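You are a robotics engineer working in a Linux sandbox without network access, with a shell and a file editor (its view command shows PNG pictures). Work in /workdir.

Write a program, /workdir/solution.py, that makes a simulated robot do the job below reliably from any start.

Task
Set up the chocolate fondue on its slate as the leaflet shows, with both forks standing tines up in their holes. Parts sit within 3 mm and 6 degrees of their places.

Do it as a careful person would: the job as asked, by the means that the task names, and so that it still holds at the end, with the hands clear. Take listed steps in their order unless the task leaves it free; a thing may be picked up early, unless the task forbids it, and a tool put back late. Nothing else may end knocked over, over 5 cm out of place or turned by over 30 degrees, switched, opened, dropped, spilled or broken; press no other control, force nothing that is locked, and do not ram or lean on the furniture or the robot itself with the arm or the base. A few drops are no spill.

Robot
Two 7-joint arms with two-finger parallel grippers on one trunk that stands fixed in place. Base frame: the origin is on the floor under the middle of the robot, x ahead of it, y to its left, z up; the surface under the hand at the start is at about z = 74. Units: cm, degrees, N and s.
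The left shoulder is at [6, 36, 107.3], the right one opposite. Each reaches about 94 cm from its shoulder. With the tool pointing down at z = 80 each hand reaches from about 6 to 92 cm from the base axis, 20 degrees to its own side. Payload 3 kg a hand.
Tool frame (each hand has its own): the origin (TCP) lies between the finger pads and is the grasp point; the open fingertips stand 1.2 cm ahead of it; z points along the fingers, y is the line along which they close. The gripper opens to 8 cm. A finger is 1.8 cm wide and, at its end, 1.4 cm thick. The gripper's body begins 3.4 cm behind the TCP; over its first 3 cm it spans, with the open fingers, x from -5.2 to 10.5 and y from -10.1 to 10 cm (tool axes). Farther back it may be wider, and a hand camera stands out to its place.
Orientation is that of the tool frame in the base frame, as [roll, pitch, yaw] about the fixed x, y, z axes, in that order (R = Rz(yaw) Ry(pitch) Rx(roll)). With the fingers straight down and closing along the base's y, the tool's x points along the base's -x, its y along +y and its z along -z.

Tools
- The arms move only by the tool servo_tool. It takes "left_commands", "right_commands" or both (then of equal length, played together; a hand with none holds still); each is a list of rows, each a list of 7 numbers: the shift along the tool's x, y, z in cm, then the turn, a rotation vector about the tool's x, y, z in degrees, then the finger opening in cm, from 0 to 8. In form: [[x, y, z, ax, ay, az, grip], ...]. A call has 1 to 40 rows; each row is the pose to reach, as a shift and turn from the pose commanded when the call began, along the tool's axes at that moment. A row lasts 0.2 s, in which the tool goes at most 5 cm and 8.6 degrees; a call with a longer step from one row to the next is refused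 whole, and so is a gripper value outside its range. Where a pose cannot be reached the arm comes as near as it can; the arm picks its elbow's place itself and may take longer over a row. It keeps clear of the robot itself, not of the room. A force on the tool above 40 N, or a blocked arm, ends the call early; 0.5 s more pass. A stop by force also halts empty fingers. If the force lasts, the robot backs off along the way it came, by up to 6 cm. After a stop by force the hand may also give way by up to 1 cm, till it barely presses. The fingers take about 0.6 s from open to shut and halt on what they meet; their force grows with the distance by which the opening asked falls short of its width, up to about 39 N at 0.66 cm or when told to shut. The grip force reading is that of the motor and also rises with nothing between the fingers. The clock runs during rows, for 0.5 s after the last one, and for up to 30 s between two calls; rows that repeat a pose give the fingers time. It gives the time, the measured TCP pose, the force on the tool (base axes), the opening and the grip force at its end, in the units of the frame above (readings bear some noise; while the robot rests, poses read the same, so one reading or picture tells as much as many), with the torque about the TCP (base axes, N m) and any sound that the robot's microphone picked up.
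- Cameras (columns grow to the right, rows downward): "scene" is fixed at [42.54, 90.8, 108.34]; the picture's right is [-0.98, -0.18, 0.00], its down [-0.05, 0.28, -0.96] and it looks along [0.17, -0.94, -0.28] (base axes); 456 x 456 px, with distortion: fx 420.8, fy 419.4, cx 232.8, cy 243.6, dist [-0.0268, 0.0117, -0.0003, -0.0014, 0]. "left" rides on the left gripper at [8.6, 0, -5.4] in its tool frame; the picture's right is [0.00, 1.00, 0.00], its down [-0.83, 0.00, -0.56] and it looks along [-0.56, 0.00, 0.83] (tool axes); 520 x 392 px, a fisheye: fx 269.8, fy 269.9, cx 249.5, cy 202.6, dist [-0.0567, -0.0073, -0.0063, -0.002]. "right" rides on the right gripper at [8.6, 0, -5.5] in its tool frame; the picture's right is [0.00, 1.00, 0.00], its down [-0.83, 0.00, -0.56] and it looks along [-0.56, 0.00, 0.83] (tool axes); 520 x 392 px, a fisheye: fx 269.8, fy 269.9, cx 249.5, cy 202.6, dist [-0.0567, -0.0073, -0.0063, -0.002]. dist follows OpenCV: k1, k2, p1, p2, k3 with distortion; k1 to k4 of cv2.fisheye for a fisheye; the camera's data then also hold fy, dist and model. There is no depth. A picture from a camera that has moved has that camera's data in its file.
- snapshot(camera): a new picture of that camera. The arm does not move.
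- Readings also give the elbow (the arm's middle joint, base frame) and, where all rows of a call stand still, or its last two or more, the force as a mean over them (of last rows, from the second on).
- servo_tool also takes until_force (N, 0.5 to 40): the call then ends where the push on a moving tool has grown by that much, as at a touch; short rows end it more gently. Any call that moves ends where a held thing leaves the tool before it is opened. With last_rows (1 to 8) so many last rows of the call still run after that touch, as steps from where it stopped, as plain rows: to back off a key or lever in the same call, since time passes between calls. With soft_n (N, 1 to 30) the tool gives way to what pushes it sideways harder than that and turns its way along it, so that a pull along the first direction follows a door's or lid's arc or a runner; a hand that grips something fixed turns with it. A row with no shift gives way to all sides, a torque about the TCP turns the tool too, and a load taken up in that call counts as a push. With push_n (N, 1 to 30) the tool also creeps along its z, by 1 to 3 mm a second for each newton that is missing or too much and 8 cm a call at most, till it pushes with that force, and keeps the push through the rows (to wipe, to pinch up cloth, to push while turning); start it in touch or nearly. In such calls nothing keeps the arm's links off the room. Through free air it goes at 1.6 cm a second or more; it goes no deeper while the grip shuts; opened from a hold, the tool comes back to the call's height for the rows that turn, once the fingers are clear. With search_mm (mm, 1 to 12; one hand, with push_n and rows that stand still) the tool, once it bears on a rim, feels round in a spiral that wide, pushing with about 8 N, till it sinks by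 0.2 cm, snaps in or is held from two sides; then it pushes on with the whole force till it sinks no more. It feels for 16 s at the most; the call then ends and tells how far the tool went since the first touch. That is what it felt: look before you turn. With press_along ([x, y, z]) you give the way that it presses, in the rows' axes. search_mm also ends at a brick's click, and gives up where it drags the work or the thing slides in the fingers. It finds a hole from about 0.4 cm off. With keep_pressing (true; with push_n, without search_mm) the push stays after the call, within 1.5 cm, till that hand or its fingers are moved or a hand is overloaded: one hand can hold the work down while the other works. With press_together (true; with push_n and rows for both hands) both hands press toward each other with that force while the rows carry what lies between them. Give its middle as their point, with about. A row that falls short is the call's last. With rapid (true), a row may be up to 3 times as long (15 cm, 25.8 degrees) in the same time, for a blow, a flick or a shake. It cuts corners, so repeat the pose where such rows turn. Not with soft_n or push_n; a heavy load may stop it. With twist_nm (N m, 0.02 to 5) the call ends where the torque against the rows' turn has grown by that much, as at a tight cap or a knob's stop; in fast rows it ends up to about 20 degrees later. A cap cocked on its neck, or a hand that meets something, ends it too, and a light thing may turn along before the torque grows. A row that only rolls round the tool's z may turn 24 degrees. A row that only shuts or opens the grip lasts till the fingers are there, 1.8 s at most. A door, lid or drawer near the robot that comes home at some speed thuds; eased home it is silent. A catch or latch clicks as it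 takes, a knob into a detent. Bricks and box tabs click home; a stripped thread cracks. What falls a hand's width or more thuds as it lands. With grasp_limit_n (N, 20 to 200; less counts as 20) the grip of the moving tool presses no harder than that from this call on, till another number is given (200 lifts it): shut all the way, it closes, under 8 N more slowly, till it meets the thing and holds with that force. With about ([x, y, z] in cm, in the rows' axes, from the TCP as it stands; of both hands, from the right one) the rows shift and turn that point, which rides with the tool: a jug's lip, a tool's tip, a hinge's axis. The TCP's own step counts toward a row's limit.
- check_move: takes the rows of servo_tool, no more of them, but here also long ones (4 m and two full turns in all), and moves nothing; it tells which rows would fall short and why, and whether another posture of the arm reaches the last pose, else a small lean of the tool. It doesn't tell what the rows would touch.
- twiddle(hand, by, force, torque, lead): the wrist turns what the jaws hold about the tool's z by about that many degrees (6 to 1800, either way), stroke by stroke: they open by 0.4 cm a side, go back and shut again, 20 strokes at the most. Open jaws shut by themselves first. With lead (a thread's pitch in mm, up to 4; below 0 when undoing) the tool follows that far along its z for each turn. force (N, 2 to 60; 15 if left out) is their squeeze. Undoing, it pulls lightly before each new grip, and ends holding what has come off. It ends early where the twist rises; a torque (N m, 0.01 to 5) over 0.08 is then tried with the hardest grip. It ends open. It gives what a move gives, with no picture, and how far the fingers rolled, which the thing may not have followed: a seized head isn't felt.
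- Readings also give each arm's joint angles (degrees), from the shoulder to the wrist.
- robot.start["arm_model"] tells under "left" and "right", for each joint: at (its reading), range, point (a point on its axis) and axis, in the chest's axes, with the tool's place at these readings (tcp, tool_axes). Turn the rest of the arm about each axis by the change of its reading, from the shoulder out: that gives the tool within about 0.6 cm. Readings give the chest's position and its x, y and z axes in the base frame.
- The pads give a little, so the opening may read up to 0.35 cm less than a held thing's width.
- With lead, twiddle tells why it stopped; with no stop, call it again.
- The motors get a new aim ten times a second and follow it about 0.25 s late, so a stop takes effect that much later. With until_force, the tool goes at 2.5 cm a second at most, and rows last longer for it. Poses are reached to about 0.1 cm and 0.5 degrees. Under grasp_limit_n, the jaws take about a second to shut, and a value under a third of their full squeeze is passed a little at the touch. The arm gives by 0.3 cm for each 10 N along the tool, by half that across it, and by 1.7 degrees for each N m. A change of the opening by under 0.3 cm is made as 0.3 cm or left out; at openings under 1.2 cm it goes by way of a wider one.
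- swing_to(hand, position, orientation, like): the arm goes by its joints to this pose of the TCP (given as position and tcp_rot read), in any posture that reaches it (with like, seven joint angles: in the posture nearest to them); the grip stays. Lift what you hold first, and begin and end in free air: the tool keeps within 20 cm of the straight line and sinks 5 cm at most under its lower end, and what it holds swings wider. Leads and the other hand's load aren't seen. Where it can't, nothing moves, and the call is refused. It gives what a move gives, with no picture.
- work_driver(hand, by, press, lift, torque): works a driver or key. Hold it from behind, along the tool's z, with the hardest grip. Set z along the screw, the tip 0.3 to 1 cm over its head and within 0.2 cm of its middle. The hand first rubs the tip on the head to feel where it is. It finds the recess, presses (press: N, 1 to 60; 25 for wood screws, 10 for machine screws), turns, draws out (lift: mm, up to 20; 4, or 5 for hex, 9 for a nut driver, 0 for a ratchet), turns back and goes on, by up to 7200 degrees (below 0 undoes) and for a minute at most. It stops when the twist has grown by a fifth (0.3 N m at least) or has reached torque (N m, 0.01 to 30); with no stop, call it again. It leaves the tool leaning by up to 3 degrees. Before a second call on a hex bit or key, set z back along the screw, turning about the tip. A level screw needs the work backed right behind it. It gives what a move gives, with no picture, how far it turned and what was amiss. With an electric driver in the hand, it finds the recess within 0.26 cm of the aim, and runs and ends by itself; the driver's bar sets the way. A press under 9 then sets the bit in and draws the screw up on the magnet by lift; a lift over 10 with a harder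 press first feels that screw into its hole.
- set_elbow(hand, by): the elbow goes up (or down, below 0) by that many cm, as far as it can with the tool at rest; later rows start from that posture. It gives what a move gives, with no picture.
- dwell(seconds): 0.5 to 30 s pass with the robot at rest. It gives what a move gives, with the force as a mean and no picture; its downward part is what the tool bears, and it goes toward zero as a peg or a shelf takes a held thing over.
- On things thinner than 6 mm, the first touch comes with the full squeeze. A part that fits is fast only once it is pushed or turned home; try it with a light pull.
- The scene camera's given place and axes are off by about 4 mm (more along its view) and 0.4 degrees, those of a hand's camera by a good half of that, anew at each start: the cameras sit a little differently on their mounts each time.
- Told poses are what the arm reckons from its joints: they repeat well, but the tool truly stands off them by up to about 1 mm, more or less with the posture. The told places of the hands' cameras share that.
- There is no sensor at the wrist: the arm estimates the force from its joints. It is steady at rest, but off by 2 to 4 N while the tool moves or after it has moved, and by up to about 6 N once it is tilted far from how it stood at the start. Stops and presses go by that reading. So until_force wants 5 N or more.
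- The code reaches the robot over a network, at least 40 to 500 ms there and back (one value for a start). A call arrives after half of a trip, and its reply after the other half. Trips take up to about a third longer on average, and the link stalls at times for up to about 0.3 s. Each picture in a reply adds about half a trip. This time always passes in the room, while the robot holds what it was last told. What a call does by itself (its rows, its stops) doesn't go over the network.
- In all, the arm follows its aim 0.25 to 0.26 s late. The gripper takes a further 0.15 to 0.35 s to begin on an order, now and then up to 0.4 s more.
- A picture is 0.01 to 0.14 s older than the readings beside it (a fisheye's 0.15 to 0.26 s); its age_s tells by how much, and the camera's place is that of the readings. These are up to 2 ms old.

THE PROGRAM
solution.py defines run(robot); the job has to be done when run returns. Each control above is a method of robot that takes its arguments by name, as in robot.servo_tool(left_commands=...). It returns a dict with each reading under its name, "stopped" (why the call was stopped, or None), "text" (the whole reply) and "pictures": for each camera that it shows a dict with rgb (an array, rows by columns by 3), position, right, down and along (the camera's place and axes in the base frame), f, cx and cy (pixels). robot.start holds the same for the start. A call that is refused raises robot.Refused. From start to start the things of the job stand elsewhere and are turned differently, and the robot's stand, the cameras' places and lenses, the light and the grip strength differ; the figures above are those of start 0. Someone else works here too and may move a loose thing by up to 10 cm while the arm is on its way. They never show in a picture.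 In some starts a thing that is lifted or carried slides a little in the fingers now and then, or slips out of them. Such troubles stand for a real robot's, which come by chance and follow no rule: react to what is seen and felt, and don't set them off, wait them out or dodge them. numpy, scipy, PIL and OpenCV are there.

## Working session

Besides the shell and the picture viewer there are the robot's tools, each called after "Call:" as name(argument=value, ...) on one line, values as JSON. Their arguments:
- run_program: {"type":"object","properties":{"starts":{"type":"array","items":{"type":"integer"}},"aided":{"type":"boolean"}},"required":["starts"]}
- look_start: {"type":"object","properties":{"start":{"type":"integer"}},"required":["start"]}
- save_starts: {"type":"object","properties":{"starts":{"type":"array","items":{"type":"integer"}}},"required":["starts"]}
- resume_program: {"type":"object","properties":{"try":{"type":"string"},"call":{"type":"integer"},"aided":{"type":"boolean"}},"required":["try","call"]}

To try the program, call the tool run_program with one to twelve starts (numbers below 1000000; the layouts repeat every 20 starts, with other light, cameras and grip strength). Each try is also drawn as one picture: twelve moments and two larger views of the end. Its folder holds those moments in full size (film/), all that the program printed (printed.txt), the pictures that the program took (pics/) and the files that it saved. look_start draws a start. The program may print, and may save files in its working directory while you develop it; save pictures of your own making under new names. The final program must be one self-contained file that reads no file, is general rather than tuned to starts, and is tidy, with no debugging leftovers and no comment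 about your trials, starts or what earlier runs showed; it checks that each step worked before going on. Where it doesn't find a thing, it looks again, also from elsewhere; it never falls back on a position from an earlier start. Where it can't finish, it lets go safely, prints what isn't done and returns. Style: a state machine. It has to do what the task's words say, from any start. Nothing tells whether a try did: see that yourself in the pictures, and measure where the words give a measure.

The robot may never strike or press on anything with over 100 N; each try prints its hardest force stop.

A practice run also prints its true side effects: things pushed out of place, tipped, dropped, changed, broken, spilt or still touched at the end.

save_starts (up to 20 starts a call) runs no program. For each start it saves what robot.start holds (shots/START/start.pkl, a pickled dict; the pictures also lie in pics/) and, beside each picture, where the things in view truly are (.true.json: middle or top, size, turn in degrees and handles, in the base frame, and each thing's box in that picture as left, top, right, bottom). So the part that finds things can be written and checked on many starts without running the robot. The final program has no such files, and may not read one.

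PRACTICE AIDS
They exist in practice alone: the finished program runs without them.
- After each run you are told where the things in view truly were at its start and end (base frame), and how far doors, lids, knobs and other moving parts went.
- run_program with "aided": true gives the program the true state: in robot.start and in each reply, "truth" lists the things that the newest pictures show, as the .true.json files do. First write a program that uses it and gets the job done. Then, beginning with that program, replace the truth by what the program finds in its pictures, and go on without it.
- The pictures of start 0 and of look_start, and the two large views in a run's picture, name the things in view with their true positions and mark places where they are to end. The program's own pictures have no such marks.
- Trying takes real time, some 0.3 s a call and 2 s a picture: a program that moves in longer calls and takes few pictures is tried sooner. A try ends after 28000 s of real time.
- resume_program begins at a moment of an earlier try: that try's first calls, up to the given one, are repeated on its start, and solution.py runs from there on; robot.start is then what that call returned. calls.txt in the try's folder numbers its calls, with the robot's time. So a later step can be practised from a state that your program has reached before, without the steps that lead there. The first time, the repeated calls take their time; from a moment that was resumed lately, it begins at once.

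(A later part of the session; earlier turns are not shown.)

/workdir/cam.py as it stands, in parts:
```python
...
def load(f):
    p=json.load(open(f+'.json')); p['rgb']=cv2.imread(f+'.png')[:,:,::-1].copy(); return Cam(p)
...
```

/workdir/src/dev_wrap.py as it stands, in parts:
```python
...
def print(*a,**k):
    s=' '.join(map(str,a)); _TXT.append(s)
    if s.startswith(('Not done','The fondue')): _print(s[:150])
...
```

```bash
cd /workdir && python an.py 020 | cut -c1-190 | grep -v "      truth" | head -150
```

```text
== runs/020_start180 97 pics; lowers 12
    carry leg 1 t104.7 | DROP leg 9 25 [59.82  3.15 79.75]
    carry leg 1 t104.7 | SETBACK forced drop
    search leg 1 t115.2 | LOCATE leg 3 0.86 213 [53.88 -2.6  74.68] [0.01 1.   0.02]
    search leg 1 t115.2 | truth [([60.9, -7.2, 79.6], -76.0, 0), ([62.3, -12.6, 79.6], -76.0, 0), ([54.0, 1.2, 74.7], 179.0, 90)]
    feel leg 2 t216.4 | lower True [-1.08 -0.11  3.29] -> [-1.07 -0.17  1.01] [0.1, 0.0, 0.9]
    feel leg 2 t216.4 | slid -0.16
    insert leg 2 t224.3 | lower True [0.01 0.03 1.11] -> [-0.04  0.05  0.8 ] [1.0, -0.6, 0.3]
    feel leg 1 t272.9 | lower True [1.07 0.22 1.45] -> [1.11 0.25 0.87] [-0.5, -0.7, 1.0]
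    feel leg 1 t272.9 | slid -0.01
    carry fork 1 t473.9 | DROP fork 4 19 [69.56 -1.89 79.3 ]
    carry fork 1 t473.9 | SETBACK forced drop
    search fork 1 t482.6 | LOCATE fork 3 0.66 169 [66.21 -5.23 77.59] [-0.72  0.67 -0.19]
    search fork 1 t482.6 | truth [([60.3, 0.2, 75.9], -141.0, 101), ([67.6, -11.2, 83.3], -76.0, 0)]
    carry fork 2 t579.6 | ELBOW right 9.4 0.6
    feel fork 2 t592.3 | lower True [-0.16  1.25  4.57] -> [-0.23  1.31  1.47] [-1.5, -0.3, 0.4]
    feel fork 2 t592.3 | slid -0.77
    check fork 2 t613.8 | TROUBLE the fork doesn't sit as it should
    carry fork 1 t667.6 | DROP fork 9 17 [77.39  3.23 78.1 ]
    carry fork 1 t667.6 | SETBACK forced drop
    search fork 1 t677.6 | LOCATE fork 3 0.95 176 [76.41 -2.7  73.93] [0. 0. 1.]
    search fork 1 t677.6 | truth [([74.3, 2.0, 82.7], -32.0, 0), ([76.5, -2.7, 82.1], -53.0, 0)]
    approach fork 1 t713.1 | ELBOW left 5.7 5.7
    grasp fork 1 t722.5 | SETBACK the fingers missed the fork
    choose fork 1 t729.2 | TROUBLE no hand can get at the fork
    park fork 1 t729.2 | Not done: fork 1 (no hand can get at the fork).
    [27] align leg true offset in tool [ 1.73 -0.09  1.25] tilt 173 w 1.38
    [74] lift fork true offset in tool [-0.91 -0.06  0.29] tilt 101 w 0.97
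    [77] align fork true offset in tool [ 5.7  -0.06  2.36] tilt 3 w 0.23
== runs/020_start181 113 pics; lowers 22
    approach leg 1 t89.6 | ELBOW right 5.9 5.9
    insert leg 1 t123.6 | lower True [0.02 0.01 1.13] -> [0.04 0.01 0.75] [-2.0, -1.5, -0.5]
    carry leg 2 t161.8 | DROP leg 4 12 [68.12 -6.21 78.25]
    carry leg 2 t161.8 | SETBACK forced drop
    search leg 2 t170.6 | LOCATE leg 3 0.73 202 [ 67.24 -12.3   73.9 ] [-0.01  0.02  1.  ]
    search leg 2 t170.6 | truth [([67.1, -12.3, 77.9], -109.0, 0), ([63.9, -20.8, 79.6], -118.0, 0), ([60.7, -3.1, 79.0], -37.0, 0)]
    insert leg 2 t229.8 | lower True [-0.01  0.02  1.21] -> [-0.01  0.01  0.73] [0.0, -1.4, 0.1]
    carry leg 3 t263.8 | DROP leg 5 23 [ 63.95 -15.01  81.27]
    carry leg 3 t263.8 | SETBACK forced drop
    search leg 3 t273.4 | LOCATE leg 3 0.84 223 [ 64.04 -24.85  77.31] [-0.29  0.96  0.01]
    search leg 3 t273.4 | truth [([68.6, -1.9, 79.0], -70.0, 0), ([62.9, -21.2, 77.3], 17.0, 90), ([60.7, -3.1, 79.0], -37.0, 0)]
    hand_over leg 3 t336.7 | ELBOW left 4.6 4.6
    feel leg 3 t362.2 | lower True [ 1.07 -0.17  3.41] -> [ 1.13 -0.17  1.01] [-2.9, -0.1, 0.3]
    feel leg 3 t362.2 | slid -0.21
    carry fork 1 t512.1 | DROP fork 13 29 [57.91 -9.6  79.3 ]
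    carry fork 1 t512.1 | SETBACK forced drop
    search fork 1 t522.3 | LOCATE fork 3 0.81 177 [ 58.44 -11.83  74.66] [-0.97  0.25 -0.01]
    search fork 1 t522.3 | truth [([50.4, -9.8, 74.5], 76.0, 90), ([68.9, -23.3, 83.3], -118.0, 0)]
    feel fork 1 t623.9 | lower True [-1.1  -0.58  3.59] -> [-1.06 -0.56  1.1 ] [-2.6, -0.8, 1.0]
    feel fork 1 t623.9 | slid -0.26
    insert fork 1 t636.2 | lower True [ 0.04 -0.01  1.66] -> [-0.    0.05  1.42] [-1.4, -2.1, 0.8]
    insert fork 1 t636.2 | lower True [-0.    0.05  1.42] -> [0.02 0.09 1.42] [-1.4, -0.8, -1.0]
    feel fork 1 t647.0 | lower True [-1.09 -0.54  3.05] -> [-1.08 -0.48  1.36] [-1.3, -0.4, -0.6]
    feel fork 1 t647.0 | slid -0.24
    check fork 1 t666.2 | TROUBLE the fork doesn't sit as it should
    carry fork 2 t713.1 | DROP fork 13 23 [56.36 -1.28 78.12]
    carry fork 2 t713.1 | SETBACK forced drop
    search fork 2 t723.6 | LOCATE fork 3 0.87 177 [57.26 -6.36 74.  ] [-0.03  0.    1.  ]
    search fork 2 t723.6 | truth [([52.0, 0.9, 82.7], 159.0, 0), ([57.1, -6.3, 82.1], -167.0, 0)]
    insert fork 2 t770.4 | lower True [-0.02 -0.02  1.66] -> [ 0.   -0.02  1.39] [-2.0, -1.1, 0.2]
    insert fork 2 t770.4 | lower True [ 0.   -0.02  1.39] -> [-0.05  0.05  1.36] [-2.4, -2.1, -0.7]
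    feel fork 2 t778.1 | lower True [ 0.78 -0.77  3.12] -> [ 0.79 -0.8   1.41] [0.6, -1.3, -1.3]
    feel fork 2 t778.1 | slid 0.0
    insert fork 2 t784.9 | lower True [-0.03 -0.01  1.63] -> [-0.01  0.01  1.36] [-1.0, -0.3, -1.1]
    insert fork 2 t784.9 | lower True [-0.01  0.01  1.36] -> [-0.03  0.04  1.36] [-1.3, 0.7, -1.4]
    feel fork 2 t795.0 | lower True [-1.04 -0.62  3.05] -> [-0.96 -0.58  1.39] [-1.1, 0.5, 2.5]
    feel fork 2 t795.0 | slid 0.01
    [45] lift leg true offset in tool [-0.25  0.07  0.01] tilt 90 w 1.31
    [48] align leg true offset in tool [2.34 0.07 0.71] tilt 4 w 1.38
    [80] align fork true offset in tool [3.56 0.06 5.06] tilt 2 w 0.2
== runs/020_start182 99 pics; lowers 10
    insert leg 1 t116.3 | lower True [0.03 0.01 1.13] -> [ 0.01 -0.02  0.81] [-1.1, 0.1, -0.8]
    feel leg 2 t158.3 | lower True [-0.97  0.38  3.11] -> [-0.9   0.44  0.95] [-0.4, -0.8, 0.3]
    feel leg 2 t158.3 | slid 2.3
    lift ring t256.1 | STOP stopped in row 6 (left hand): the held thing left the tool; the commanded pose is now the measured one
    lift ring t256.1 | SETBACK stopped in row 6 (left hand): the held thing left the tool; the commanded pose is now the measured one
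    search ring t263.1 | LOCATE ring 3 0.91 510 [50.75 24.81 74.  ] [0.02 0.   1.  ]
    search ring t263.1 | truth [([50.8, 24.8, 74.5], -113.0, 0)]
    carry fork 1 t434.3 | DROP fork 6 16 [69.8  -9.65 79.25]
    carry fork 1 t434.3 | SETBACK forced drop
    search fork 1 t444.1 | LOCATE fork 3 0.64 156 [ 69.53 -14.99  73.49] [-0.02  0.03  1.  ]
    search fork 1 t444.1 | truth [([69.4, -14.9, 82.1], -98.0, 0), ([67.4, -24.5, 83.3], -106.0, 0)]
    search fork 1 t444.1 | LOCATE fork 4 0.92 243 [ 69.34 -14.83  74.02] [-0.02  0.    1.  ]
    search fork 1 t444.1 | truth [([69.4, -14.9, 82.1], -98.0, 0), ([67.4, -24.5, 83.3], -106.0, 0)]
    grasp fork 1 t525.3 | SETBACK the fingers missed the fork
    approach fork 1 t541.3 | ELBOW right 5.7 5.7
    carry fork 1 t556.5 | ELBOW right 5.2 5.2
    approach fork 2 t576.0 | ELBOW right 5.4 5.4
    carry fork 2 t588.7 | DROP fork 13 18 [63.2  -7.91 78.21]
    carry fork 2 t588.7 | SETBACK forced drop
    search fork 2 t599.8 | ELBOW right 6.7 6.7
    search fork 2 t599.8 | LOCATE fork 3 0.87 133 [63.08 -7.95 74.53] [-0.    0.01  1.  ]
    search fork 2 t599.8 | truth [([70.0, -6.7, 82.7], -79.0, 0), ([63.1, -7.9, 82.7], -78.0, 1)]
    approach fork 2 t614.8 | ELBOW right 6.2 6.2
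    grasp fork 2 t636.5 | SETBACK the fingers missed the fork
    [25] lift leg true offset in tool [0.18 0.09 2.31] tilt 0 w 1.27
== runs/020_start183 85 pics; lowers 9
    insert candle t77.0 | lower True [0.02 0.01 0.8 ] -> [ 0.01 -0.03  0.48] [-1.5, -1.5, 0.2]
    approach pot t274.8 | TROUBLE the pot has moved
    carry fork 1 t376.5 | DROP fork 14 36 [67.86 -9.49 79.17]
    carry fork 1 t376.5 | SETBACK forced drop
    search fork 1 t387.3 | LOCATE fork 3 0.72 179 [ 68.59 -11.22  73.88] [-0.01 -0.01  1.  ]
    search fork 1 t387.3 | truth [([68.6, -11.3, 82.1], -116.0, 1), ([74.2, -23.0, 83.3], -65.0, 0)]
    grasp fork 1 t423.9 | SETBACK the fingers missed the fork
    sight fork 1 t433.8 | ELBOW left 7.6 7.6
    approach fork 1 t437.8 | ELBOW left 7.0 7.0
    approach fork 1 t437.8 | SETBACK the arm falls short of its aim
    sight fork 1 t443.2 | ELBOW left 14.8 14.3
    approach fork 1 t446.8 | ELBOW left 13.9 11.3
    approach fork 1 t446.8 | SETBACK the arm falls short of its aim
    choose fork 1 t452.6 | ELBOW left 14.2 14.2
== runs/020_start184 138 pics; lowers 26
    carry leg 1 t122.5 | STOP stopped in row 17 (right hand): the held thing left the tool; the commanded pose is now the measured one
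    carry leg 1 t122.5 | SETBACK stopped in row 17 (right hand): the held thing left the tool; the commanded pose is now the measured o
    search leg 1 t132.9 | LOCATE leg 3 0.76 198 [50.72 -0.18 74.07] [-0.  0.  1.]
    search leg 1 t132.9 | truth [([57.3, -16.3, 79.6], -87.0, 0), ([57.5, -21.9, 79.6], -87.0, 0), ([50.7, -0.1, 77.9], -45.0, 0)]
    carry leg 2 t234.4 | DROP leg 13 31 [48.44 -2.79 78.27]
    carry leg 2 t234.4 | SETBACK forced drop
    search leg 2 t247.2 | LOCATE leg 3 0.76 213 [43.61  2.26 74.58] [ 0.61 -0.8   0.02]
    search leg 2 t247.2 | truth [([46.0, -0.8, 74.7], 38.0, 90), ([57.5, -21.9, 79.6], -87.0, 0), ([71.5, 3.0, 79.0], 6.0, 0)]
    feel leg 3 t356.0 | lower True [1.03 0.1  3.03] -> [1.09 0.08 1.04] [-1.0, -1.1, -0.5]
    feel leg 3 t356.0 | slid 0.14
    insert leg 3 t365.2 | lower True [ 0.01 -0.03  1.11] -> [-0.09  0.01  0.78] [-1.5, -1.1, -0.4]
    insert leg 3 t365.2 | lower True [-0.09  0.01  0.78] -> [-0.09 -0.01  0.71] [-1.1, -1.4, 0.0]
    feel leg 3 t373.1 | lower True [1.05 0.11 1.94] -> [1.08 0.1  0.99] [-1.1, -2.2, 0.8]
    feel leg 3 t373.1 | slid 0.16
    carry fork 1 t598.1 | DROP fork 3 29 [ 64.68 -15.18  79.26]
    carry fork 1 t598.1 | SETBACK forced drop
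    search fork 1 t608.2 | LOCATE fork 3 0.95 137 [ 62.7  -16.1   75.11] [0.   0.01 1.  ]
    search fork 1 t608.2 | truth [([62.7, -16.0, 83.3], -86.0, 0), ([63.0, -21.6, 83.3], -87.0, 0)]
    insert fork 1 t665.4 | lower True [ 0.02 -0.02  1.61] -> [ 0.03 -0.04  1.41] [-0.9, 0.2, 0.8]
    insert fork 1 t665.4 | lower True [ 0.03 -0.04  1.41] -> [-0.   -0.06  1.41] [-0.6, -0.4, 0.7]
    feel fork 1 t675.2 | lower True [-1.06 -0.07  3.09] -> [-1.08 -0.09  1.41] [-0.7, -0.9, 1.7]
    feel fork 1 t675.2 | slid 0.01
    insert fork 1 t683.5 | lower True [-0.03 -0.    1.64] -> [-0.02  0.01  1.41] [-1.1, -0.7, 1.8]
    insert fork 1 t683.5 | lower True [-0.02  0.01  1.41] -> [ 0.01 -0.01  1.41] [-1.9, 0.1, 1.3]
    feel fork 1 t691.8 | lower True [-1.04 -0.14  3.04] -> [-1.02 -0.18  1.38] [-1.5, -0.8, 0.9]
    feel fork 1 t691.8 | slid 0.01
    insert fork 1 t706.6 | lower True [0.08 0.   1.69] -> [ 0.08 -0.05  1.41] [-1.1, 0.0, 2.5]
    insert fork 1 t706.6 | lower True [ 0.08 -0.05  1.41] -> [0.12 0.04 1.41] [-1.1, 0.4, 2.1]
    feel fork 1 t717.3 | lower True [-1.01 -0.16  3.07] -> [-1.06 -0.19  1.39] [-2.3, -0.8, 1.1]
    feel fork 1 t717.3 | slid 0.03
    carry fork 2 t756.0 | DROP fork 16 29 [75.91 -9.39 79.3 ]
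    carry fork 2 t756.0 | SETBACK forced drop
    search fork 2 t768.7 | LOCATE fork 3 0.74 159 [ 75.22 -15.02  74.81] [ 0.85  0.53 -0.02]
    search fork 2 t768.7 | truth [([80.8, 1.4, 82.7], -7.0, 0), ([82.3, -10.5, 74.5], 123.0, 90)]
    carry fork 2 t820.2 | STOP stopped in row 22 (right hand): the held thing left the tool; the commanded pose is now the measured one
    carry fork 2 t820.2 | SOUND ['heard: thud']
    carry fork 2 t820.2 | SETBACK stopped in row 22 (right hand): the held thing left the tool; the commanded pose is now the measured o
    search fork 2 t834.8 | LOCATE fork 3 0.85 144 [53.88  6.41 74.05] [-0.13  0.99  0.09]
```

```bash
cd /workdir && python an.py 020_start184 020_start185 020_start186 020_start187 020_start188 020_start189 | cut -c1-170 | grep -v "      truth" | sed -n '30,160p' | grep -v "feel .* lower\|forced drop"
```

```text
    feel fork 1 t717.3 | slid 0.03
    carry fork 2 t756.0 | DROP fork 16 29 [75.91 -9.39 79.3 ]
    search fork 2 t768.7 | LOCATE fork 3 0.74 159 [ 75.22 -15.02  74.81] [ 0.85  0.53 -0.02]
    search fork 2 t768.7 | truth [([80.8, 1.4, 82.7], -7.0, 0), ([82.3, -10.5, 74.5], 123.0, 90)]
    carry fork 2 t820.2 | STOP stopped in row 22 (right hand): the held thing left the tool; the commanded pose is now the measured one
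    carry fork 2 t820.2 | SOUND ['heard: thud']
    carry fork 2 t820.2 | SETBACK stopped in row 22 (right hand): the held thing left the tool; the commanded pose is now the measured o
    search fork 2 t834.8 | LOCATE fork 3 0.85 144 [53.88  6.41 74.05] [-0.13  0.99  0.09]
    search fork 2 t834.8 | truth [([80.8, 1.4, 82.7], -7.0, 0), ([52.8, 14.7, 74.5], 6.0, 90)]
    feel fork 2 t949.2 | slid 0.2
    check fork 2 t970.7 | TROUBLE the fork doesn't sit as it should
    grasp fork 2 t978.2 | SETBACK the fingers missed the fork
    carry fork 2 t1004.0 | STOP stopped in row 19 (right hand): the held thing left the tool; the commanded pose is now the measured one
    carry fork 2 t1004.0 | SETBACK stopped in row 19 (right hand): the held thing left the tool; the commanded pose is now the measured o
    search fork 2 t1014.0 | LOCATE fork 3 0.91 129 [79.95 -5.64 74.13] [0.01 0.   1.  ]
    search fork 2 t1014.0 | truth [([80.9, 1.4, 82.7], -7.0, 0), ([80.0, -5.6, 82.7], -9.0, 0)]
    insert fork 2 t1060.3 | lower True [0.07 0.04 1.67] -> [0.08 0.02 1.42] [-0.6, 0.4, 0.8]
    insert fork 2 t1060.3 | lower True [0.08 0.02 1.42] -> [0.07 0.04 1.42] [-1.3, 0.1, 0.8]
    feel fork 2 t1074.2 | slid 0.03
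    inspect fork 2 t1097.9 | ELBOW right 4.4 4.4
    [41] align leg true offset in tool [ 2.11 -0.01  1.52] tilt 179 w 1.39
    [86] align fork true offset in tool [-0.23 -0.06 -0.09] tilt 0 w 0.21
    [104] lift fork true offset in tool [-0.25 -0.04  0.08] tilt 91 w 0.97
    [110] lift fork true offset in tool [ 0.57 -0.03  0.35] tilt 90 w 0.97
    [113] align fork true offset in tool [-0.5  -0.01  4.69] tilt 3 w 0.82
== runs/020_start185 120 pics; lowers 12
    carry leg 1 t107.7 | DROP leg 12 23 [59.37  0.87 79.7 ]
    search leg 1 t118.9 | LOCATE leg 3 0.61 211 [60.28  1.83 76.68] [ 0.13 -0.99 -0.02]
    search leg 1 t118.9 | truth [([70.4, -20.4, 79.6], -99.0, 0), ([69.6, -26.0, 79.6], -99.0, 0), ([60.9, -2.1, 76.7], 5.0, 90)]
    search leg 1 t118.9 | LOCATE leg 4 0.7 283 [60.59  1.87 76.48] [ 0.1 -1.  -0. ]
    search leg 1 t118.9 | truth [([70.4, -20.4, 79.6], -99.0, 0), ([69.6, -26.0, 79.6], -99.0, 0), ([60.9, -2.1, 76.7], 5.0, 90)]
    carry leg 3 t228.7 | ELBOW right 6.8 6.8
    hand_over leg 3 t238.9 | ELBOW right 18.5 0.8
    carry leg 3 t263.9 | ELBOW left 6.3 6.3
    feel leg 3 t267.5 | slid -0.08
    choose leg 3 t284.2 | ELBOW left 9.4 6.7
    carry leg 1 t320.3 | ELBOW right 10.0 1.0
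    carry leg 2 t369.1 | DROP leg 1 37 [ 69.53 -25.86  79.58]
    search leg 2 t377.6 | ELBOW right 4.3 4.3
    search leg 2 t377.6 | ELBOW right 8.5 0.1
    search leg 2 t377.6 | LOCATE leg 3 0.8 192 [ 69.61 -25.96  75.7 ] [-0.  0.  1.]
    search leg 2 t377.6 | truth [([58.2, 6.4, 79.0], 57.0, 0), ([69.6, -26.0, 79.6], -99.0, 0), ([57.7, -1.6, 79.0], -75.0, 0)]
    choose leg 2 t452.2 | ELBOW right 5.4 5.4
    sight ring t457.1 | ELBOW left 5.6 5.6
    approach pot t506.8 | TROUBLE the pot isn't where it was
    search pot t522.8 | LOCATE pot 3 0.84 406 [78.29 15.54 74.09] [-0.01 -0.01  1.  ]
    search pot t522.8 | truth [([75.8, 15.5, 76.9], -93.0, 0)]
    sight pot t535.2 | ELBOW left 5.8 5.8
    approach pot t553.4 | ELBOW left 5.9 5.9
    check pot t600.9 | ELBOW left 5.7 5.7
    choose pot t616.3 | ELBOW left 4.1 4.1
    approach fork 1 t622.2 | ELBOW right 6.9 6.9
    approach fork 2 t662.2 | ELBOW right 4.8 4.8
    carry fork 2 t678.7 | DROP fork 11 26 [ 70.46 -11.76  79.24]
    search fork 2 t689.4 | ELBOW right 4.5 4.5
    search fork 2 t689.4 | ELBOW right 7.5 7.5
    search fork 2 t689.4 | ELBOW right 4.6 4.6
    search fork 2 t689.4 | LOCATE fork 3 0.81 167 [ 69.21 -14.16  74.21] [0.2  0.97 0.09]
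    search fork 2 t689.4 | truth [([67.6, 5.3, 82.7], 177.0, 0), ([71.0, -6.1, 74.5], -13.0, 90)]
    hand_over fork 2 t747.3 | ELBOW left 5.0 5.0
    hand_over fork 2 t747.3 | SETBACK the second hand missed the fork
    hand_over fork 2 t782.7 | ELBOW left 10.3 1.3
    hand_over fork 2 t782.7 | SETBACK the second hand missed the fork
    hand_over fork 2 t818.2 | ELBOW left 11.2 1.1
    hand_over fork 2 t818.2 | SETBACK the second hand missed the fork
    carry fork 2 t849.7 | ELBOW right 4.1 4.1
    hand_over fork 2 t859.5 | ELBOW left 10.3 1.3
    hand_over fork 2 t859.5 | SETBACK the second hand missed the fork
    carry fork 2 t888.0 | ELBOW right 4.2 4.2
    hand_over fork 2 t897.8 | ELBOW left 11.1 1.2
    hand_over fork 2 t897.8 | SETBACK the second hand missed the fork
    carry fork 2 t928.7 | ELBOW right 4.5 4.5
    hand_over fork 2 t938.5 | ELBOW left 10.4 1.3
    hand_over fork 2 t938.5 | SETBACK the second hand missed the fork
    put_back fork 2 t958.2 | lower True [-11.64  -4.86   1.64] -> [-11.6   -4.88  -0.44] [-0.8, 0.4, -0.4]
    check fork 2 t972.8 | TROUBLE the fork doesn't sit as it should
    hand_over fork 2 t1011.0 | ELBOW left 8.5 1.5
    feel fork 2 t1045.1 | slid -0.49
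    check fork 2 t1069.1 | TROUBLE the fork doesn't sit as it should
    approach fork 2 t1069.1 | ELBOW left 10.6 10.1
    approach fork 2 t1069.1 | SETBACK the arm falls short of its aim
    approach fork 2 t1077.7 | ELBOW left 14.8 13.5
    approach fork 2 t1077.7 | SETBACK the arm falls short of its aim
    choose fork 2 t1091.6 | ELBOW left 13.8 13.8
    [31] align leg true offset in tool [1.89 0.13 1.34] tilt 0 w 1.38
    [94] lift fork true offset in tool [-0.28  0.06  0.46] tilt 90 w 0.97
    [107] align fork true offset in tool [ 4.98 -0.04  5.09] tilt 1 w 0.21
== runs/020_start186 46 pics; lowers 4
    carry leg 1 t123.8 | DROP leg 15 21 [62.67  5.87 78.64]
    search leg 1 t136.7 | LOCATE leg 3 0.78 221 [59.42 12.76 74.24] [ 0.27 -0.84  0.47]
    search leg 1 t136.7 | truth [([66.7, -16.3, 79.6], -80.0, 0), ([67.6, -21.8, 79.6], -80.0, 0), ([60.4, 9.5, 76.1], -177.0, 117)]
    carry leg 3 t234.9 | ELBOW left 13.2 0.8
    feel leg 3 t241.5 | slid -0.13
    sight leg 1 t264.8 | ELBOW left 9.7 8.8
    approach leg 1 t271.4 | ELBOW left 12.9 4.3
    approach leg 1 t271.4 | SETBACK the arm falls short of its aim
    choose leg 1 t279.2 | ELBOW left 16.1 16.1
    approach leg 2 t343.1 | ELBOW right 4.0 4.0
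    carry leg 2 t368.5 | SOUND ['heard: thud']
    carry leg 2 t368.5 | DROP leg 11 29 [ 62.74 -11.18  85.75]
    search leg 2 t381.1 | ELBOW right 4.2 4.2
    search leg 2 t381.1 | LOCATE leg 3 0.81 183 [84.81 -5.2  74.35] [-0.1  -0.99  0.05]
    search leg 2 t381.1 | truth [([62.6, 5.8, 79.0], 23.0, 0), ([84.3, -9.0, 74.7], 178.0, 90), ([65.8, -1.5, 79.0], -124.0, 0)]
    choose leg 2 t396.5 | TROUBLE no hand can get at the leg
    park leg 2 t396.5 | Not done: leg 2, ring, pot, fork 1, fork 2 (no hand can get at the leg).
    [27] align leg true offset in tool [1.28 0.   0.55] tilt 2 w 1.39
== runs/020_start187 65 pics; lowers 8
    insert leg 3 t202.1 | lower True [-0.    0.07  1.18] -> [-0.01  0.01  0.77] [1.6, -1.4, -0.9]
    carry fork 1 t366.9 | DROP fork 10 21 [75.78 -0.17 79.26]
    search fork 1 t377.2 | LOCATE fork 3 0.9 176 [75.12 -5.68 76.49] [0.42 0.91 0.06]
    search fork 1 t377.2 | truth [([78.7, 1.7, 76.5], -26.0, 90), ([71.9, -21.6, 83.3], -63.0, 0)]
    carry fork 1 t467.0 | ELBOW left 6.0 6.0
    carry fork 1 t467.0 | SETBACK the arm falls short of its aim
    carry fork 1 t484.9 | ELBOW left 11.5 11.0
    carry fork 1 t484.9 | SETBACK the arm falls short of its aim
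    carry fork 1 t494.6 | ELBOW left 11.8 11.2
    carry fork 1 t494.6 | SETBACK the arm falls short of its aim
    carry fork 1 t504.1 | ELBOW left 11.9 11.9
```

```bash
cd /workdir && grep -n "" runs/020_start187/dev.txt | sed -n '/carry fork 1/,$p' | cut -c1-170 | head -90
```

```text
188:carry fork 1 t366.9
189:    DROP fork 10 21 [75.78 -0.17 79.26]
190:    SETBACK forced drop
191:recover fork 1 t372.4
192:choose fork 1 t377.2
193:search fork 1 t377.2
194:    [59] locate fork* s0.77/174 [-0.12 -0.32  0.39  1.45  3.14  0.11]
195:    [59] locate fork* s0.88/176 [-0.06  0.29 -0.55  3.97  3.5  -0.02]
196:    [59] locate fork* s0.68/117 [-0.07 -0.6   0.14 -3.63 -0.88 -0.1 ]
197:    [59] locate fork* s0.69/180 [-0.1  -0.43  0.62  1.08  1.83 -0.04]
198:    [59] locate fork* s0.76/175 [-0.15  0.38 -0.93  1.51  2.94  0.1 ]
199:    [59] locate fork* s0.90/176 [-0.11 -0.4   0.76  3.95  3.49 -0.02]
200:    [59] locate fork* s0.58/183 [-0.48 -0.05  0.86  6.6  -0.12 -0.24]
201:    [59] locate fork* s0.67/182 [  0.69   0.04  -1.24  -4.31 -11.24  -0.15]
202:    [59] locate fork* s0.65/182 [ 0.16 -0.14 -0.18 -7.65  4.51  0.11]
203:    [59] locate fork* s0.77/172 [-0.09 -0.46  1.74  2.07  1.59  0.13]
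204:    [59] locate fork* s0.85/176 [ 0.05  0.4  -1.84  3.71  2.84 -0.03]
205:    [59] locate fork* s0.65/179 [-0.42 -0.64 -0.53  0.63  2.22 -0.02]
206:    [59] locate fork* s0.68/181 [-0.09  0.46  1.19 -2.94  2.82  0.1 ]
207:    [59] locate fork* s0.87/176 [ 0.07 -0.03  0.04 -0.17 -0.46 -0.  ]
208:    [59] locate fork* s0.87/176 [ 0.02 -0.01  0.01 -0.08 -0.23 -0.  ]
209:    [59] locate fork* s0.87/176 [-0.05  0.02 -0.03  0.07  0.16 -0.  ]
210:    LOCATE fork 3 0.9 176 [75.12 -5.68 76.49] [0.42 0.91 0.06]
211:      truth [([78.7, 1.7, 76.5], -26.0, 90), ([71.9, -21.6, 83.3], -63.0, 0)]
212:    [59] audit candle s0.00/0 [0. 0. 0. 0. 0. 0.]
213:    [59] audit leg s0.32/16 [-0.1   0.07 -0.01 -0.11 -0.18  0.  ]
214:    [59] audit leg s0.00/0 [0. 0. 0. 0. 0. 0.]
215:    [59] audit leg s0.00/0 [0. 0. 0. 0. 0. 0.]
216:    cpu 12.8
217:choose fork 1 t390.2
218:    plan fork 1 right [75.12 -5.69 76.53] [105.42  18.    -0.  ] [-7.73  8.    0.  ] 13.7 RELAY [0.97 0.   2.2 ] [-0.95  0.    0.31] [-0.31  0.   -0.95] 40
219:approach fork 1 t408.3
220:    [60] relocate fork* s0.87/53 [-0.08 -0.14  0.    0.    0.   -1.51]
221:    [61] relocate fork* s0.85/51 [-0.18 -0.25  0.    0.    0.    0.69]
222:grasp fork 1 t423.2
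223:    width 0.97
224:lift fork 1 t430.5
225:    [62] measure_hold fork s0.18/46 [ 0.01 -0.05 -0.   -0.02 -0.    0.  ]
226:    [62] measure_hold fork* s0.18/48 [ 0.   -0.05  0.    0.01  1.19 -0.  ]
227:    [62] measure_hold fork* s0.39/49 [-0.   -0.07 -1.41 -0.01  0.28 -0.  ]
228:carry fork 1 t432.4
229:hand_over fork 1 t444.2
230:    [63] measure_hold fork s0.36/48 [-0.05 -0.06  0.   -0.06 -0.13 -0.  ]
231:    [63] measure_hold fork* s0.27/47 [ 0.08 -0.01  0.   -0.43  6.19  0.03]
232:    [63] measure_hold fork* s0.37/50 [-0.03 -0.06 -1.42  0.2  -0.18  0.  ]
233:    [64] measure_hold fork s0.92/57 [ 0.15 -0.01  0.04 -0.02 -0.64  0.  ]
234:    [64] measure_hold fork* s0.97/55 [ 0.02 -0.01  0.38 -0.04 -0.43  0.  ]
235:    width 0.23 [0.7, -2.7, -0.3] [0.0, 0.8, 0.0]
236:carry fork 1 t467.0
237:    ELBOW left 6.0 6.0
238:    SETBACK the arm falls short of its aim
239:recover fork 1 t479.8
240:carry fork 1 t484.9
241:    ELBOW left 11.5 11.0
242:    SETBACK the arm falls short of its aim
243:recover fork 1 t489.3
244:carry fork 1 t494.6
245:    ELBOW left 11.8 11.2
246:    SETBACK the arm falls short of its aim
247:recover fork 1 t498.7
248:carry fork 1 t504.1
249:    ELBOW left 11.9 11.9
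250:    SETBACK the arm falls short of its aim
251:recover fork 1 t508.2
252:carry fork 1 t512.4
253:    ELBOW left 12.2 11.8
254:    SETBACK the arm falls short of its aim
255:recover fork 1 t516.6
256:carry fork 1 t520.6
257:    ELBOW left 11.6 11.6
258:    SETBACK the arm falls short of its aim
259:give_up fork 1 t524.8
260:    lower True [0.13 0.71 6.17] -> [0.13 0.69 0.9 ] [0.3, -1.1, 2.1]
261:park fork 1 t533.0
262:    ELBOW left 12.5 10.8
263:Not done: fork 1, fork 2 (the arm falls short of its aim).
```

```bash
cd /workdir && ls runs/020_start187 && tail -32 runs/020_start187/calls.txt | cut -c1-260; python - <<'P'
import pickle
s=pickle.load(open('shots/0/start.pkl','rb'))
for h in ('left','right'):
    print(h,[(j['at'],j['range']) for j in s['arm_model'][h]['joints']] if 'joints' in s['arm_model'][h] else s['arm_model'][h])
P
```

```text
calls.txt
dev.txt
film
film.png
log.pkl
pics
printed.txt
solution.py
233 493.1 s servo_tool
234 494.6 s servo_tool
235 495.5 s set_elbow
236 496.6 s servo_tool
237 497.7 s servo_tool
238 498.7 s servo_tool
239 500.0 s servo_tool
240 501.4 s servo_tool
241 502.6 s servo_tool
242 504.1 s servo_tool
243 505.1 s set_elbow
244 506.1 s servo_tool
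245 507.2 s servo_tool
246 508.2 s servo_tool
247 509.5 s servo_tool
248 510.8 s servo_tool
249 512.4 s servo_tool
250 513.4 s set_elbow
251 514.3 s servo_tool
252 515.4 s servo_tool
253 516.6 s servo_tool
254 517.9 s servo_tool
255 519.0 s servo_tool
256 520.6 s servo_tool
257 521.6 s set_elbow
258 522.4 s servo_tool
259 523.7 s servo_tool
260 524.8 s servo_tool
261 531.3 s servo_tool
262 533.0 s servo_tool
263 534.0 s set_elbow
264 538.7 s servo_tool
left {'at': [3.51, -2.45, 0.4, 119.34, 0.03, 63.07, 3.92], 'range': [[-164.0, 164.0], [-99.0, 99.0], [-164.0, 164.0], [6.0, 174.0], [-164.0, 164.0], [-33.0, 179.0], [-209.0, 119.0]], 'point': [[6.0, 36.0, 0.0], [6.0, 36.0, 0.0], [4.65, 36.08, 31.57], [12.88, 35.52, 31.92], [50.77, 32.93, 21.92], [50.77, 32.93, 21.92], [59.55, 32.33, 11.22]], 'axis': [[0.0, 0.0, -1.0], [0.0613, 0.9981, 0.0], [0.0426, -0.0026, -0.9991], [0.0682, 0.9977, 0.0003], [-0.8898, 0.0607, 0.4523], [0.068, 0.9977, -0.0001], [-0.0007, 0.0002, 1.0]], 'slides': [False, False, False, False, False, False, False], 'tcp': [59.56, 32.33, 1.22], 'tool_axes': [[-1.0, -0.0004, -0.0007], [-0.0004, 1.0, -0.0002], [0.0007, -0.0002, -1.0]]}
right {'at': [13.67, -5.46, 5.31, 125.39, 0.57, 60.08, 18.68], 'range': [[-164.0, 164.0], [-99.0, 99.0], [-164.0, 164.0], [6.0, 174.0], [-164.0, 164.0], [-33.0, 179.0], [-209.0, 119.0]], 'point': [[6.0, -36.0, 0.0], [6.0, -36.0, 0.0], [3.08, -36.71, 31.46], [10.84, -34.04, 32.24], [46.24, -21.99, 20.22], [46.24, -21.99, 20.22], [54.57, -19.17, 9.52]], 'axis': [[0.0, 0.0, 1.0], [-0.2363, 0.9717, 0.0], [-0.0925, -0.0225, 0.9955], [-0.3249, 0.9457, -0.0088], [0.8209, 0.2773, -0.4992], [-0.3201, 0.9474, -0.0001], [-0.0004, -0.0003, -1.0]], 'slides': [False, False, False, False, False, False, False], 'tcp': [54.57, -19.18, -0.48], 'tool_axes':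 [[-1.0, 0.0001, 0.0004], [0.0001, 1.0, -0.0003], [-0.0004, -0.0003, -1.0]]}
```

```bash
cd /workdir && for s in 183 185 186; do echo == $s; grep -n "plan \|ELBOW left\|falls short" runs/020_start$s/dev.txt | cut -c1-170 | tail -22; done; ls *.py
```

```text
== 183
16:    plan candle left [51.67  1.73 74.  ] [-164.96    8.      0.  ] [-39.22   8.     0.  ] 1.0
43:    plan leg 1 right [ 62.5  -24.69  75.7 ] [25.24  0.    0.  ] [50.74  0.    0.  ] 1.0
69:    plan leg 2 right [ 69.15 -25.27  75.7 ] [70.21 15.    0.  ] [35.91 15.    0.  ] 1.8
96:    plan leg 3 right [ 66.71 -20.24  75.7 ] [-19.67   8.     0.  ] [20.99  8.    0.  ] 2.6
122:    plan ring right [59.85 17.87 74.  ] [-2.23  0.    0.  ] [5.99 0.   0.  ] 0.2
154:    plan pot left [78.86 18.66 74.  ] [-48.09   0.     0.  ] [-159.09    0.      0.  ] 1.3
164:    plan pot left [86.9  13.21 74.  ] [51.39 15.    0.  ] [-69.35  15.     0.  ] 5.7
194:    plan fork 1 right [ 71.71 -17.89  75.2 ] [115.23   0.     0.  ] [-24.18   0.     0.  ] 1.2
224:    plan fork 1 right [ 68.59 -11.22  74.  ] [-0.  0.  0.] [-24.18   0.     0.  ] 0.3
233:    plan fork 1 left [ 68.5  -11.25  74.  ] [-122.9    0.     0. ] [-24.18   0.     0.  ] 2.6
235:    ELBOW left 7.6 7.6
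238:    ELBOW left 7.0 7.0
239:    SETBACK the arm falls short of its aim
242:    plan fork 1 left [ 68.5  -11.25  74.  ] [57.1 -8.   0. ] [-24.19  -8.     0.  ] 2.2
244:    ELBOW left 14.8 14.3
247:    ELBOW left 13.9 11.3
248:    SETBACK the arm falls short of its aim
251:    ELBOW left 14.2 14.2
252:    plan fork 1 right [ 68.5  -11.25  74.  ] [57.1  0.   0. ] [-24.24   0.     0.  ] 3.5
280:    plan fork 2 right [ 74.08 -23.01  75.2 ] [114.9   0.    0. ] [-24.11   0.     0.  ] 0.6
== 185
263:    ELBOW left 5.9 5.9
284:    ELBOW left 5.7 5.7
289:    ELBOW left 4.1 4.1
290:    plan fork 1 right [ 75.95 -21.31  75.2 ] [80.74  0.    0.  ] [-3.28  0.    0.  ] 1.0
316:    plan fork 2 right [ 75.01 -26.79  75.2 ] [80.81  0.    0.  ] [-3.26  0.    0.  ] 0.2
353:    plan fork 2 right [ 69.21 -14.16  74.21] [78.34 -2.56 -0.12] [-3.26  8.    0.  ] 0.5 RELAY [0.86 0.   5.7 ] [-0.99  0.   -0.14] [ 0.14 -0.   -0.99] 0
366:    ELBOW left 5.0 5.0
373:    ELBOW left 10.3 1.3
380:    ELBOW left 11.2 1.1
388:    ELBOW left 10.3 1.3
396:    ELBOW left 11.1 1.2
404:    ELBOW left 10.4 1.3
415:    plan fork 2 right [ 69.17 -13.94  74.53] [76.54 -8.   -0.  ] [-3.5  8.   0. ] 3.3 RELAY [0.86 0.   4.  ] [-0.99  0.   -0.14] [ 0.14 -0.   -0.99] 0
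428:    ELBOW left 8.5 1.5
454:    plan fork 2 left [67.24 -1.56 74.6 ] [-3.25  0.    0.  ] [-3.25  0.    0.  ] 1.5
456:    ELBOW left 10.6 10.1
457:    SETBACK the arm falls short of its aim
460:    plan fork 2 left [67.24 -1.56 74.6 ] [176.75   0.     0.  ] [-3.25  0.    0.  ] 2.1
462:    ELBOW left 14.8 13.5
463:    SETBACK the arm falls short of its aim
466:    ELBOW left 13.8 13.8
467:    plan fork 2 right [67.24 -1.56 74.6 ] [-3.25  0.    0.  ] [-3.25  0.    0.  ] 2.2
== 186
16:    plan candle right [ 48.02 -17.56  74.  ] [ 45.02 -15.     0.  ] [ 52.8 -15.    0. ] 1.9
42:    plan leg 1 right [ 61.6 -20.   75.7] [9.47 0.   0.  ] [52.61  0.    0.  ] 0.3
73:    plan leg 3 right [61.54  6.22 77.91] [108.3  -10.12  -0.82] [-67.39   8.     0.  ] 0.8 RELAY [0.88 0.   2.4 ] [-0.95  0.    0.31] [-0.31  0.   -0.95] 0
92:    ELBOW left 13.2 0.8
111:    plan leg 1 left [ 66.79 -16.29  75.7 ] [-35.51  15.     0.  ] [-97.16  15.     0.  ] 1.6
113:    ELBOW left 9.7 8.8
116:    ELBOW left 12.9 4.3
117:    SETBACK the arm falls short of its aim
120:    ELBOW left 16.1 16.1
121:    plan leg 1 right [ 66.79 -16.29  75.7 ] [-35.51   8.     0.  ] [67.77  8.    0.  ] 2.7
150:    plan leg 2 right [ 67.65 -21.85  75.7 ] [54.51  8.    0.  ] [127.49   8.     0.  ] 2.4
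an.py
bd.py
cab.py
cam.py
chk.py
dv.py
edge.py
ho1.py
ho2.py
lib0.py
ls1.py
ls2.py
ls3.py
ls4.py
mc1.py
mc2.py
mc3.py
mem.py
mkc.py
mont.py
ov.py
rim.py
rt.py
show.py
solution.py
sub.py
t1.py
t10.py
t11.py
t12.py
t13.py
t14.py
t15.py
t16.py
t17.py
t18.py
t19.py
t2.py
t20.py
t21.py
t22.py
t23.py
t24.py
t25.py
t26.py
t27.py
t28.py
t29.py
t3.py
t30.py
t31.py
t32.py
t33.py
t34.py
t35.py
t36.py
t37.py
t4.py
t5.py
t6.py
t7.py
t8.py
t9.py
tb.py
tune.py
v.py
why.py
```

```bash
cd /workdir && cat > solution.py <<'P'
import numpy as np
def run(robot):
    s=robot.start
    for k in ('left_position','left_tcp_rot','left_joint angles','left_elbow','right_position','right_elbow'): print(k,s.get(k))
    r=robot.check_move(left_commands=[[0,0,3,0,0,0,0]]); print(r['text'][:700])
    r=robot.set_elbow(hand='left',by=12); print(r['text'][:900])
    r=robot.set_elbow(hand='left',by=-5); print(r['text'][:900])
P
```

```text
(no output)
```

Call:
resume_program(try="020_start187", call=240)

```text
start 187: the program ran to its end; ended at 504 s after 3 calls; force stops 0; side effects: fondue fork is still touched; picture: runs/021_start187/film.png
truly, at the start (base frame, cm): fondue slate middle [69.0, 2.5, 75.0], turned -8.0 degrees; warmer leg middle [64.4, -19.2, 79.6], turned -63.0 degrees; warmer leg middle [67.0, -24.2, 79.6], turned -63.0 degrees; warmer leg middle [60.8, -24.2, 79.6], turned -63.0 degrees; fondue fork middle [69.3, -16.7, 83.3], turned -63.0 degrees; fondue fork middle [71.9, -21.6, 83.3], turned -63.0 degrees; warmer candle middle [47.6, 4.0, 74.9], turned 143.0 degrees; warmer ring middle [50.3, 21.1, 74.5], turned 90.0 degrees; fondue pot middle [64.1, 21.4, 76.9], turned -176.0 degrees; fork holder middle [65.7, -21.7, 75.3], turned -63.0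 degrees; grooved post middle [66.0, -42.4, 82.1], turned 90.0 degrees; grooved post middle [71.0, -38.4, 82.1], turned 180.0 degrees; grooved post middle [76.0, -42.4, 82.1], turned 90.0 degrees; post holder middle [73.5, -40.4, 75.2], turned -90.0 degrees; grooved post middle [81.0, -38.4, 82.1], turned 90.0 degrees; chimney cap middle [63.3, -51.8, 75.0], turned -90.0 degrees
truly, at the end (base frame, cm): fondue slate middle [69.0, 2.5, 75.0], turned -8.0 degrees; warmer leg middle [67.3, -1.3, 79.0], turned -97.0 degrees; warmer leg middle [60.9, 3.6, 79.0], turned -53.0 degrees; warmer leg middle [68.3, 6.6, 79.0], turned -38.0 degrees; fondue fork middle [77.6, 5.5, 90.6], turned -6.0 degrees; fondue fork middle [71.9, -21.6, 83.3], turned -63.0 degrees; warmer candle middle [65.6, 3.0, 76.3], turned 136.0 degrees; warmer ring middle [65.5, 3.0, 82.5], turned -7.0 degrees; fondue pot middle [65.2, 0.4, 85.2], turned -8.0 degrees; fondue leaflet middle [94.6, 5.6, 87.3], turned -84.0 degrees; fork holder middle [65.7, -21.7, 75.3], turned -63.0 degrees; grooved post middle [66.0, -42.4, 82.1], turned 90.0 degrees; lamp roof middle [83.5, -27.2, 77.3], turned -92.0 degrees; grooved post middle [71.0, -38.4, 82.1], turned 180.0 degrees; chimney cap middle [63.3, -51.8, 75.0], turned -90.0 degrees
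left_position [77.61, 5.58, 96.0]
left_tcp_rot [-179.6, 8.2, 172.7]
left_joint angles [163.6, -79.4, -92.6, 66.3, -84.5, 85.6, 42.5]
left_elbow [38.19, 36.9, 112.69]
right_position [40.02, -34.85, 108.04]
right_elbow [-6.72, -26.61, 135.91]
left hand would fall short: row 1 (row 1: joint 1 at its end (1 is at the shoulder); short by 1.0 cm and 0.0 degrees; another posture of the arm reaches the last pose)
t: 502.5
left_position: [77.6, 5.56, 95.99]
left_tcp_rot: [-179.6, 8.1, 172.6]
left_contact_force: [-0.4, -1.9, 0.6]
left_wrist_torque: [0.13, 0.1, 0.04]
left_gripper_width: 0.23
left_finger_force: 26.8
left_joint angles: [163.6, -79.5, -92.6, 66.3, -84.5, 85.6, 42.5]
left_elbow: [38.19, 36.9, 112.69]
left hand out of reach, approached as far as the arm can: row 1
right_position: [40.01, -34.85, 108.04]
right_tcp_rot: [-179.7, 0.1, -179.9]
right_contact_force: [0.0, -0.4, 0.6]
right_wrist_torque: [-0.04, 0.11, -0.11]
right_gripper_width: 3.36
right_finger_force: 0.0
right_joint angles: [-24.4, -41.9, 23.7, 152.4, 16.6, 67.7, -12.9]
right_elbow: [-6.72, -26.61, 135.91]
chest position: [0.02, -0.01, 107.32]
chest axes: [[1.0, 0.0, 0.0], [0.0, 1.0, 0.0], [0.0, 0.0, 1.0]]
t: 503.6
left_position: [77.6, 5.56, 95.99]
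left_tcp_rot: [-179.5, 8.2, 172.6]
left_contact_force: [-0.4, -2.3, 1.5]
left_wrist_torque: [0.29, 0.11, 0.04]
left_gripper_width: 0.23
left_finger_force: 27.2
left_joint angles: [163.5, -81.2, -90.2, 66.3, -87.0, 87.0, 42.6]
left_elbow: [38.3, 36.91, 112.1]
left hand out of reach, approached as far as the arm can: row 1
right_position: [40.01, -34.86, 108.04]
right_tcp_rot: [-179.7, 0.1, -179.9]
right_contact_force: [0.0, -0.5, 0.4]
right_wrist_torque: [-0.07, 0.13, -0.11]
right_gripper_width: 3.36
right_finger_force: 0.0
right_joint angles: [-24.4, -41.9, 23.7, 152.4, 16.6, 67.7, -12.9]
right_elbow: [-6.72, -26.61, 135.91]
chest position: [0.02, -0.01, 107.32]
chest axes: [[1.0, 0.0, 0.0], [0.0, 1.0, 0.0], [0.0, 0.0, 1.0]]
```

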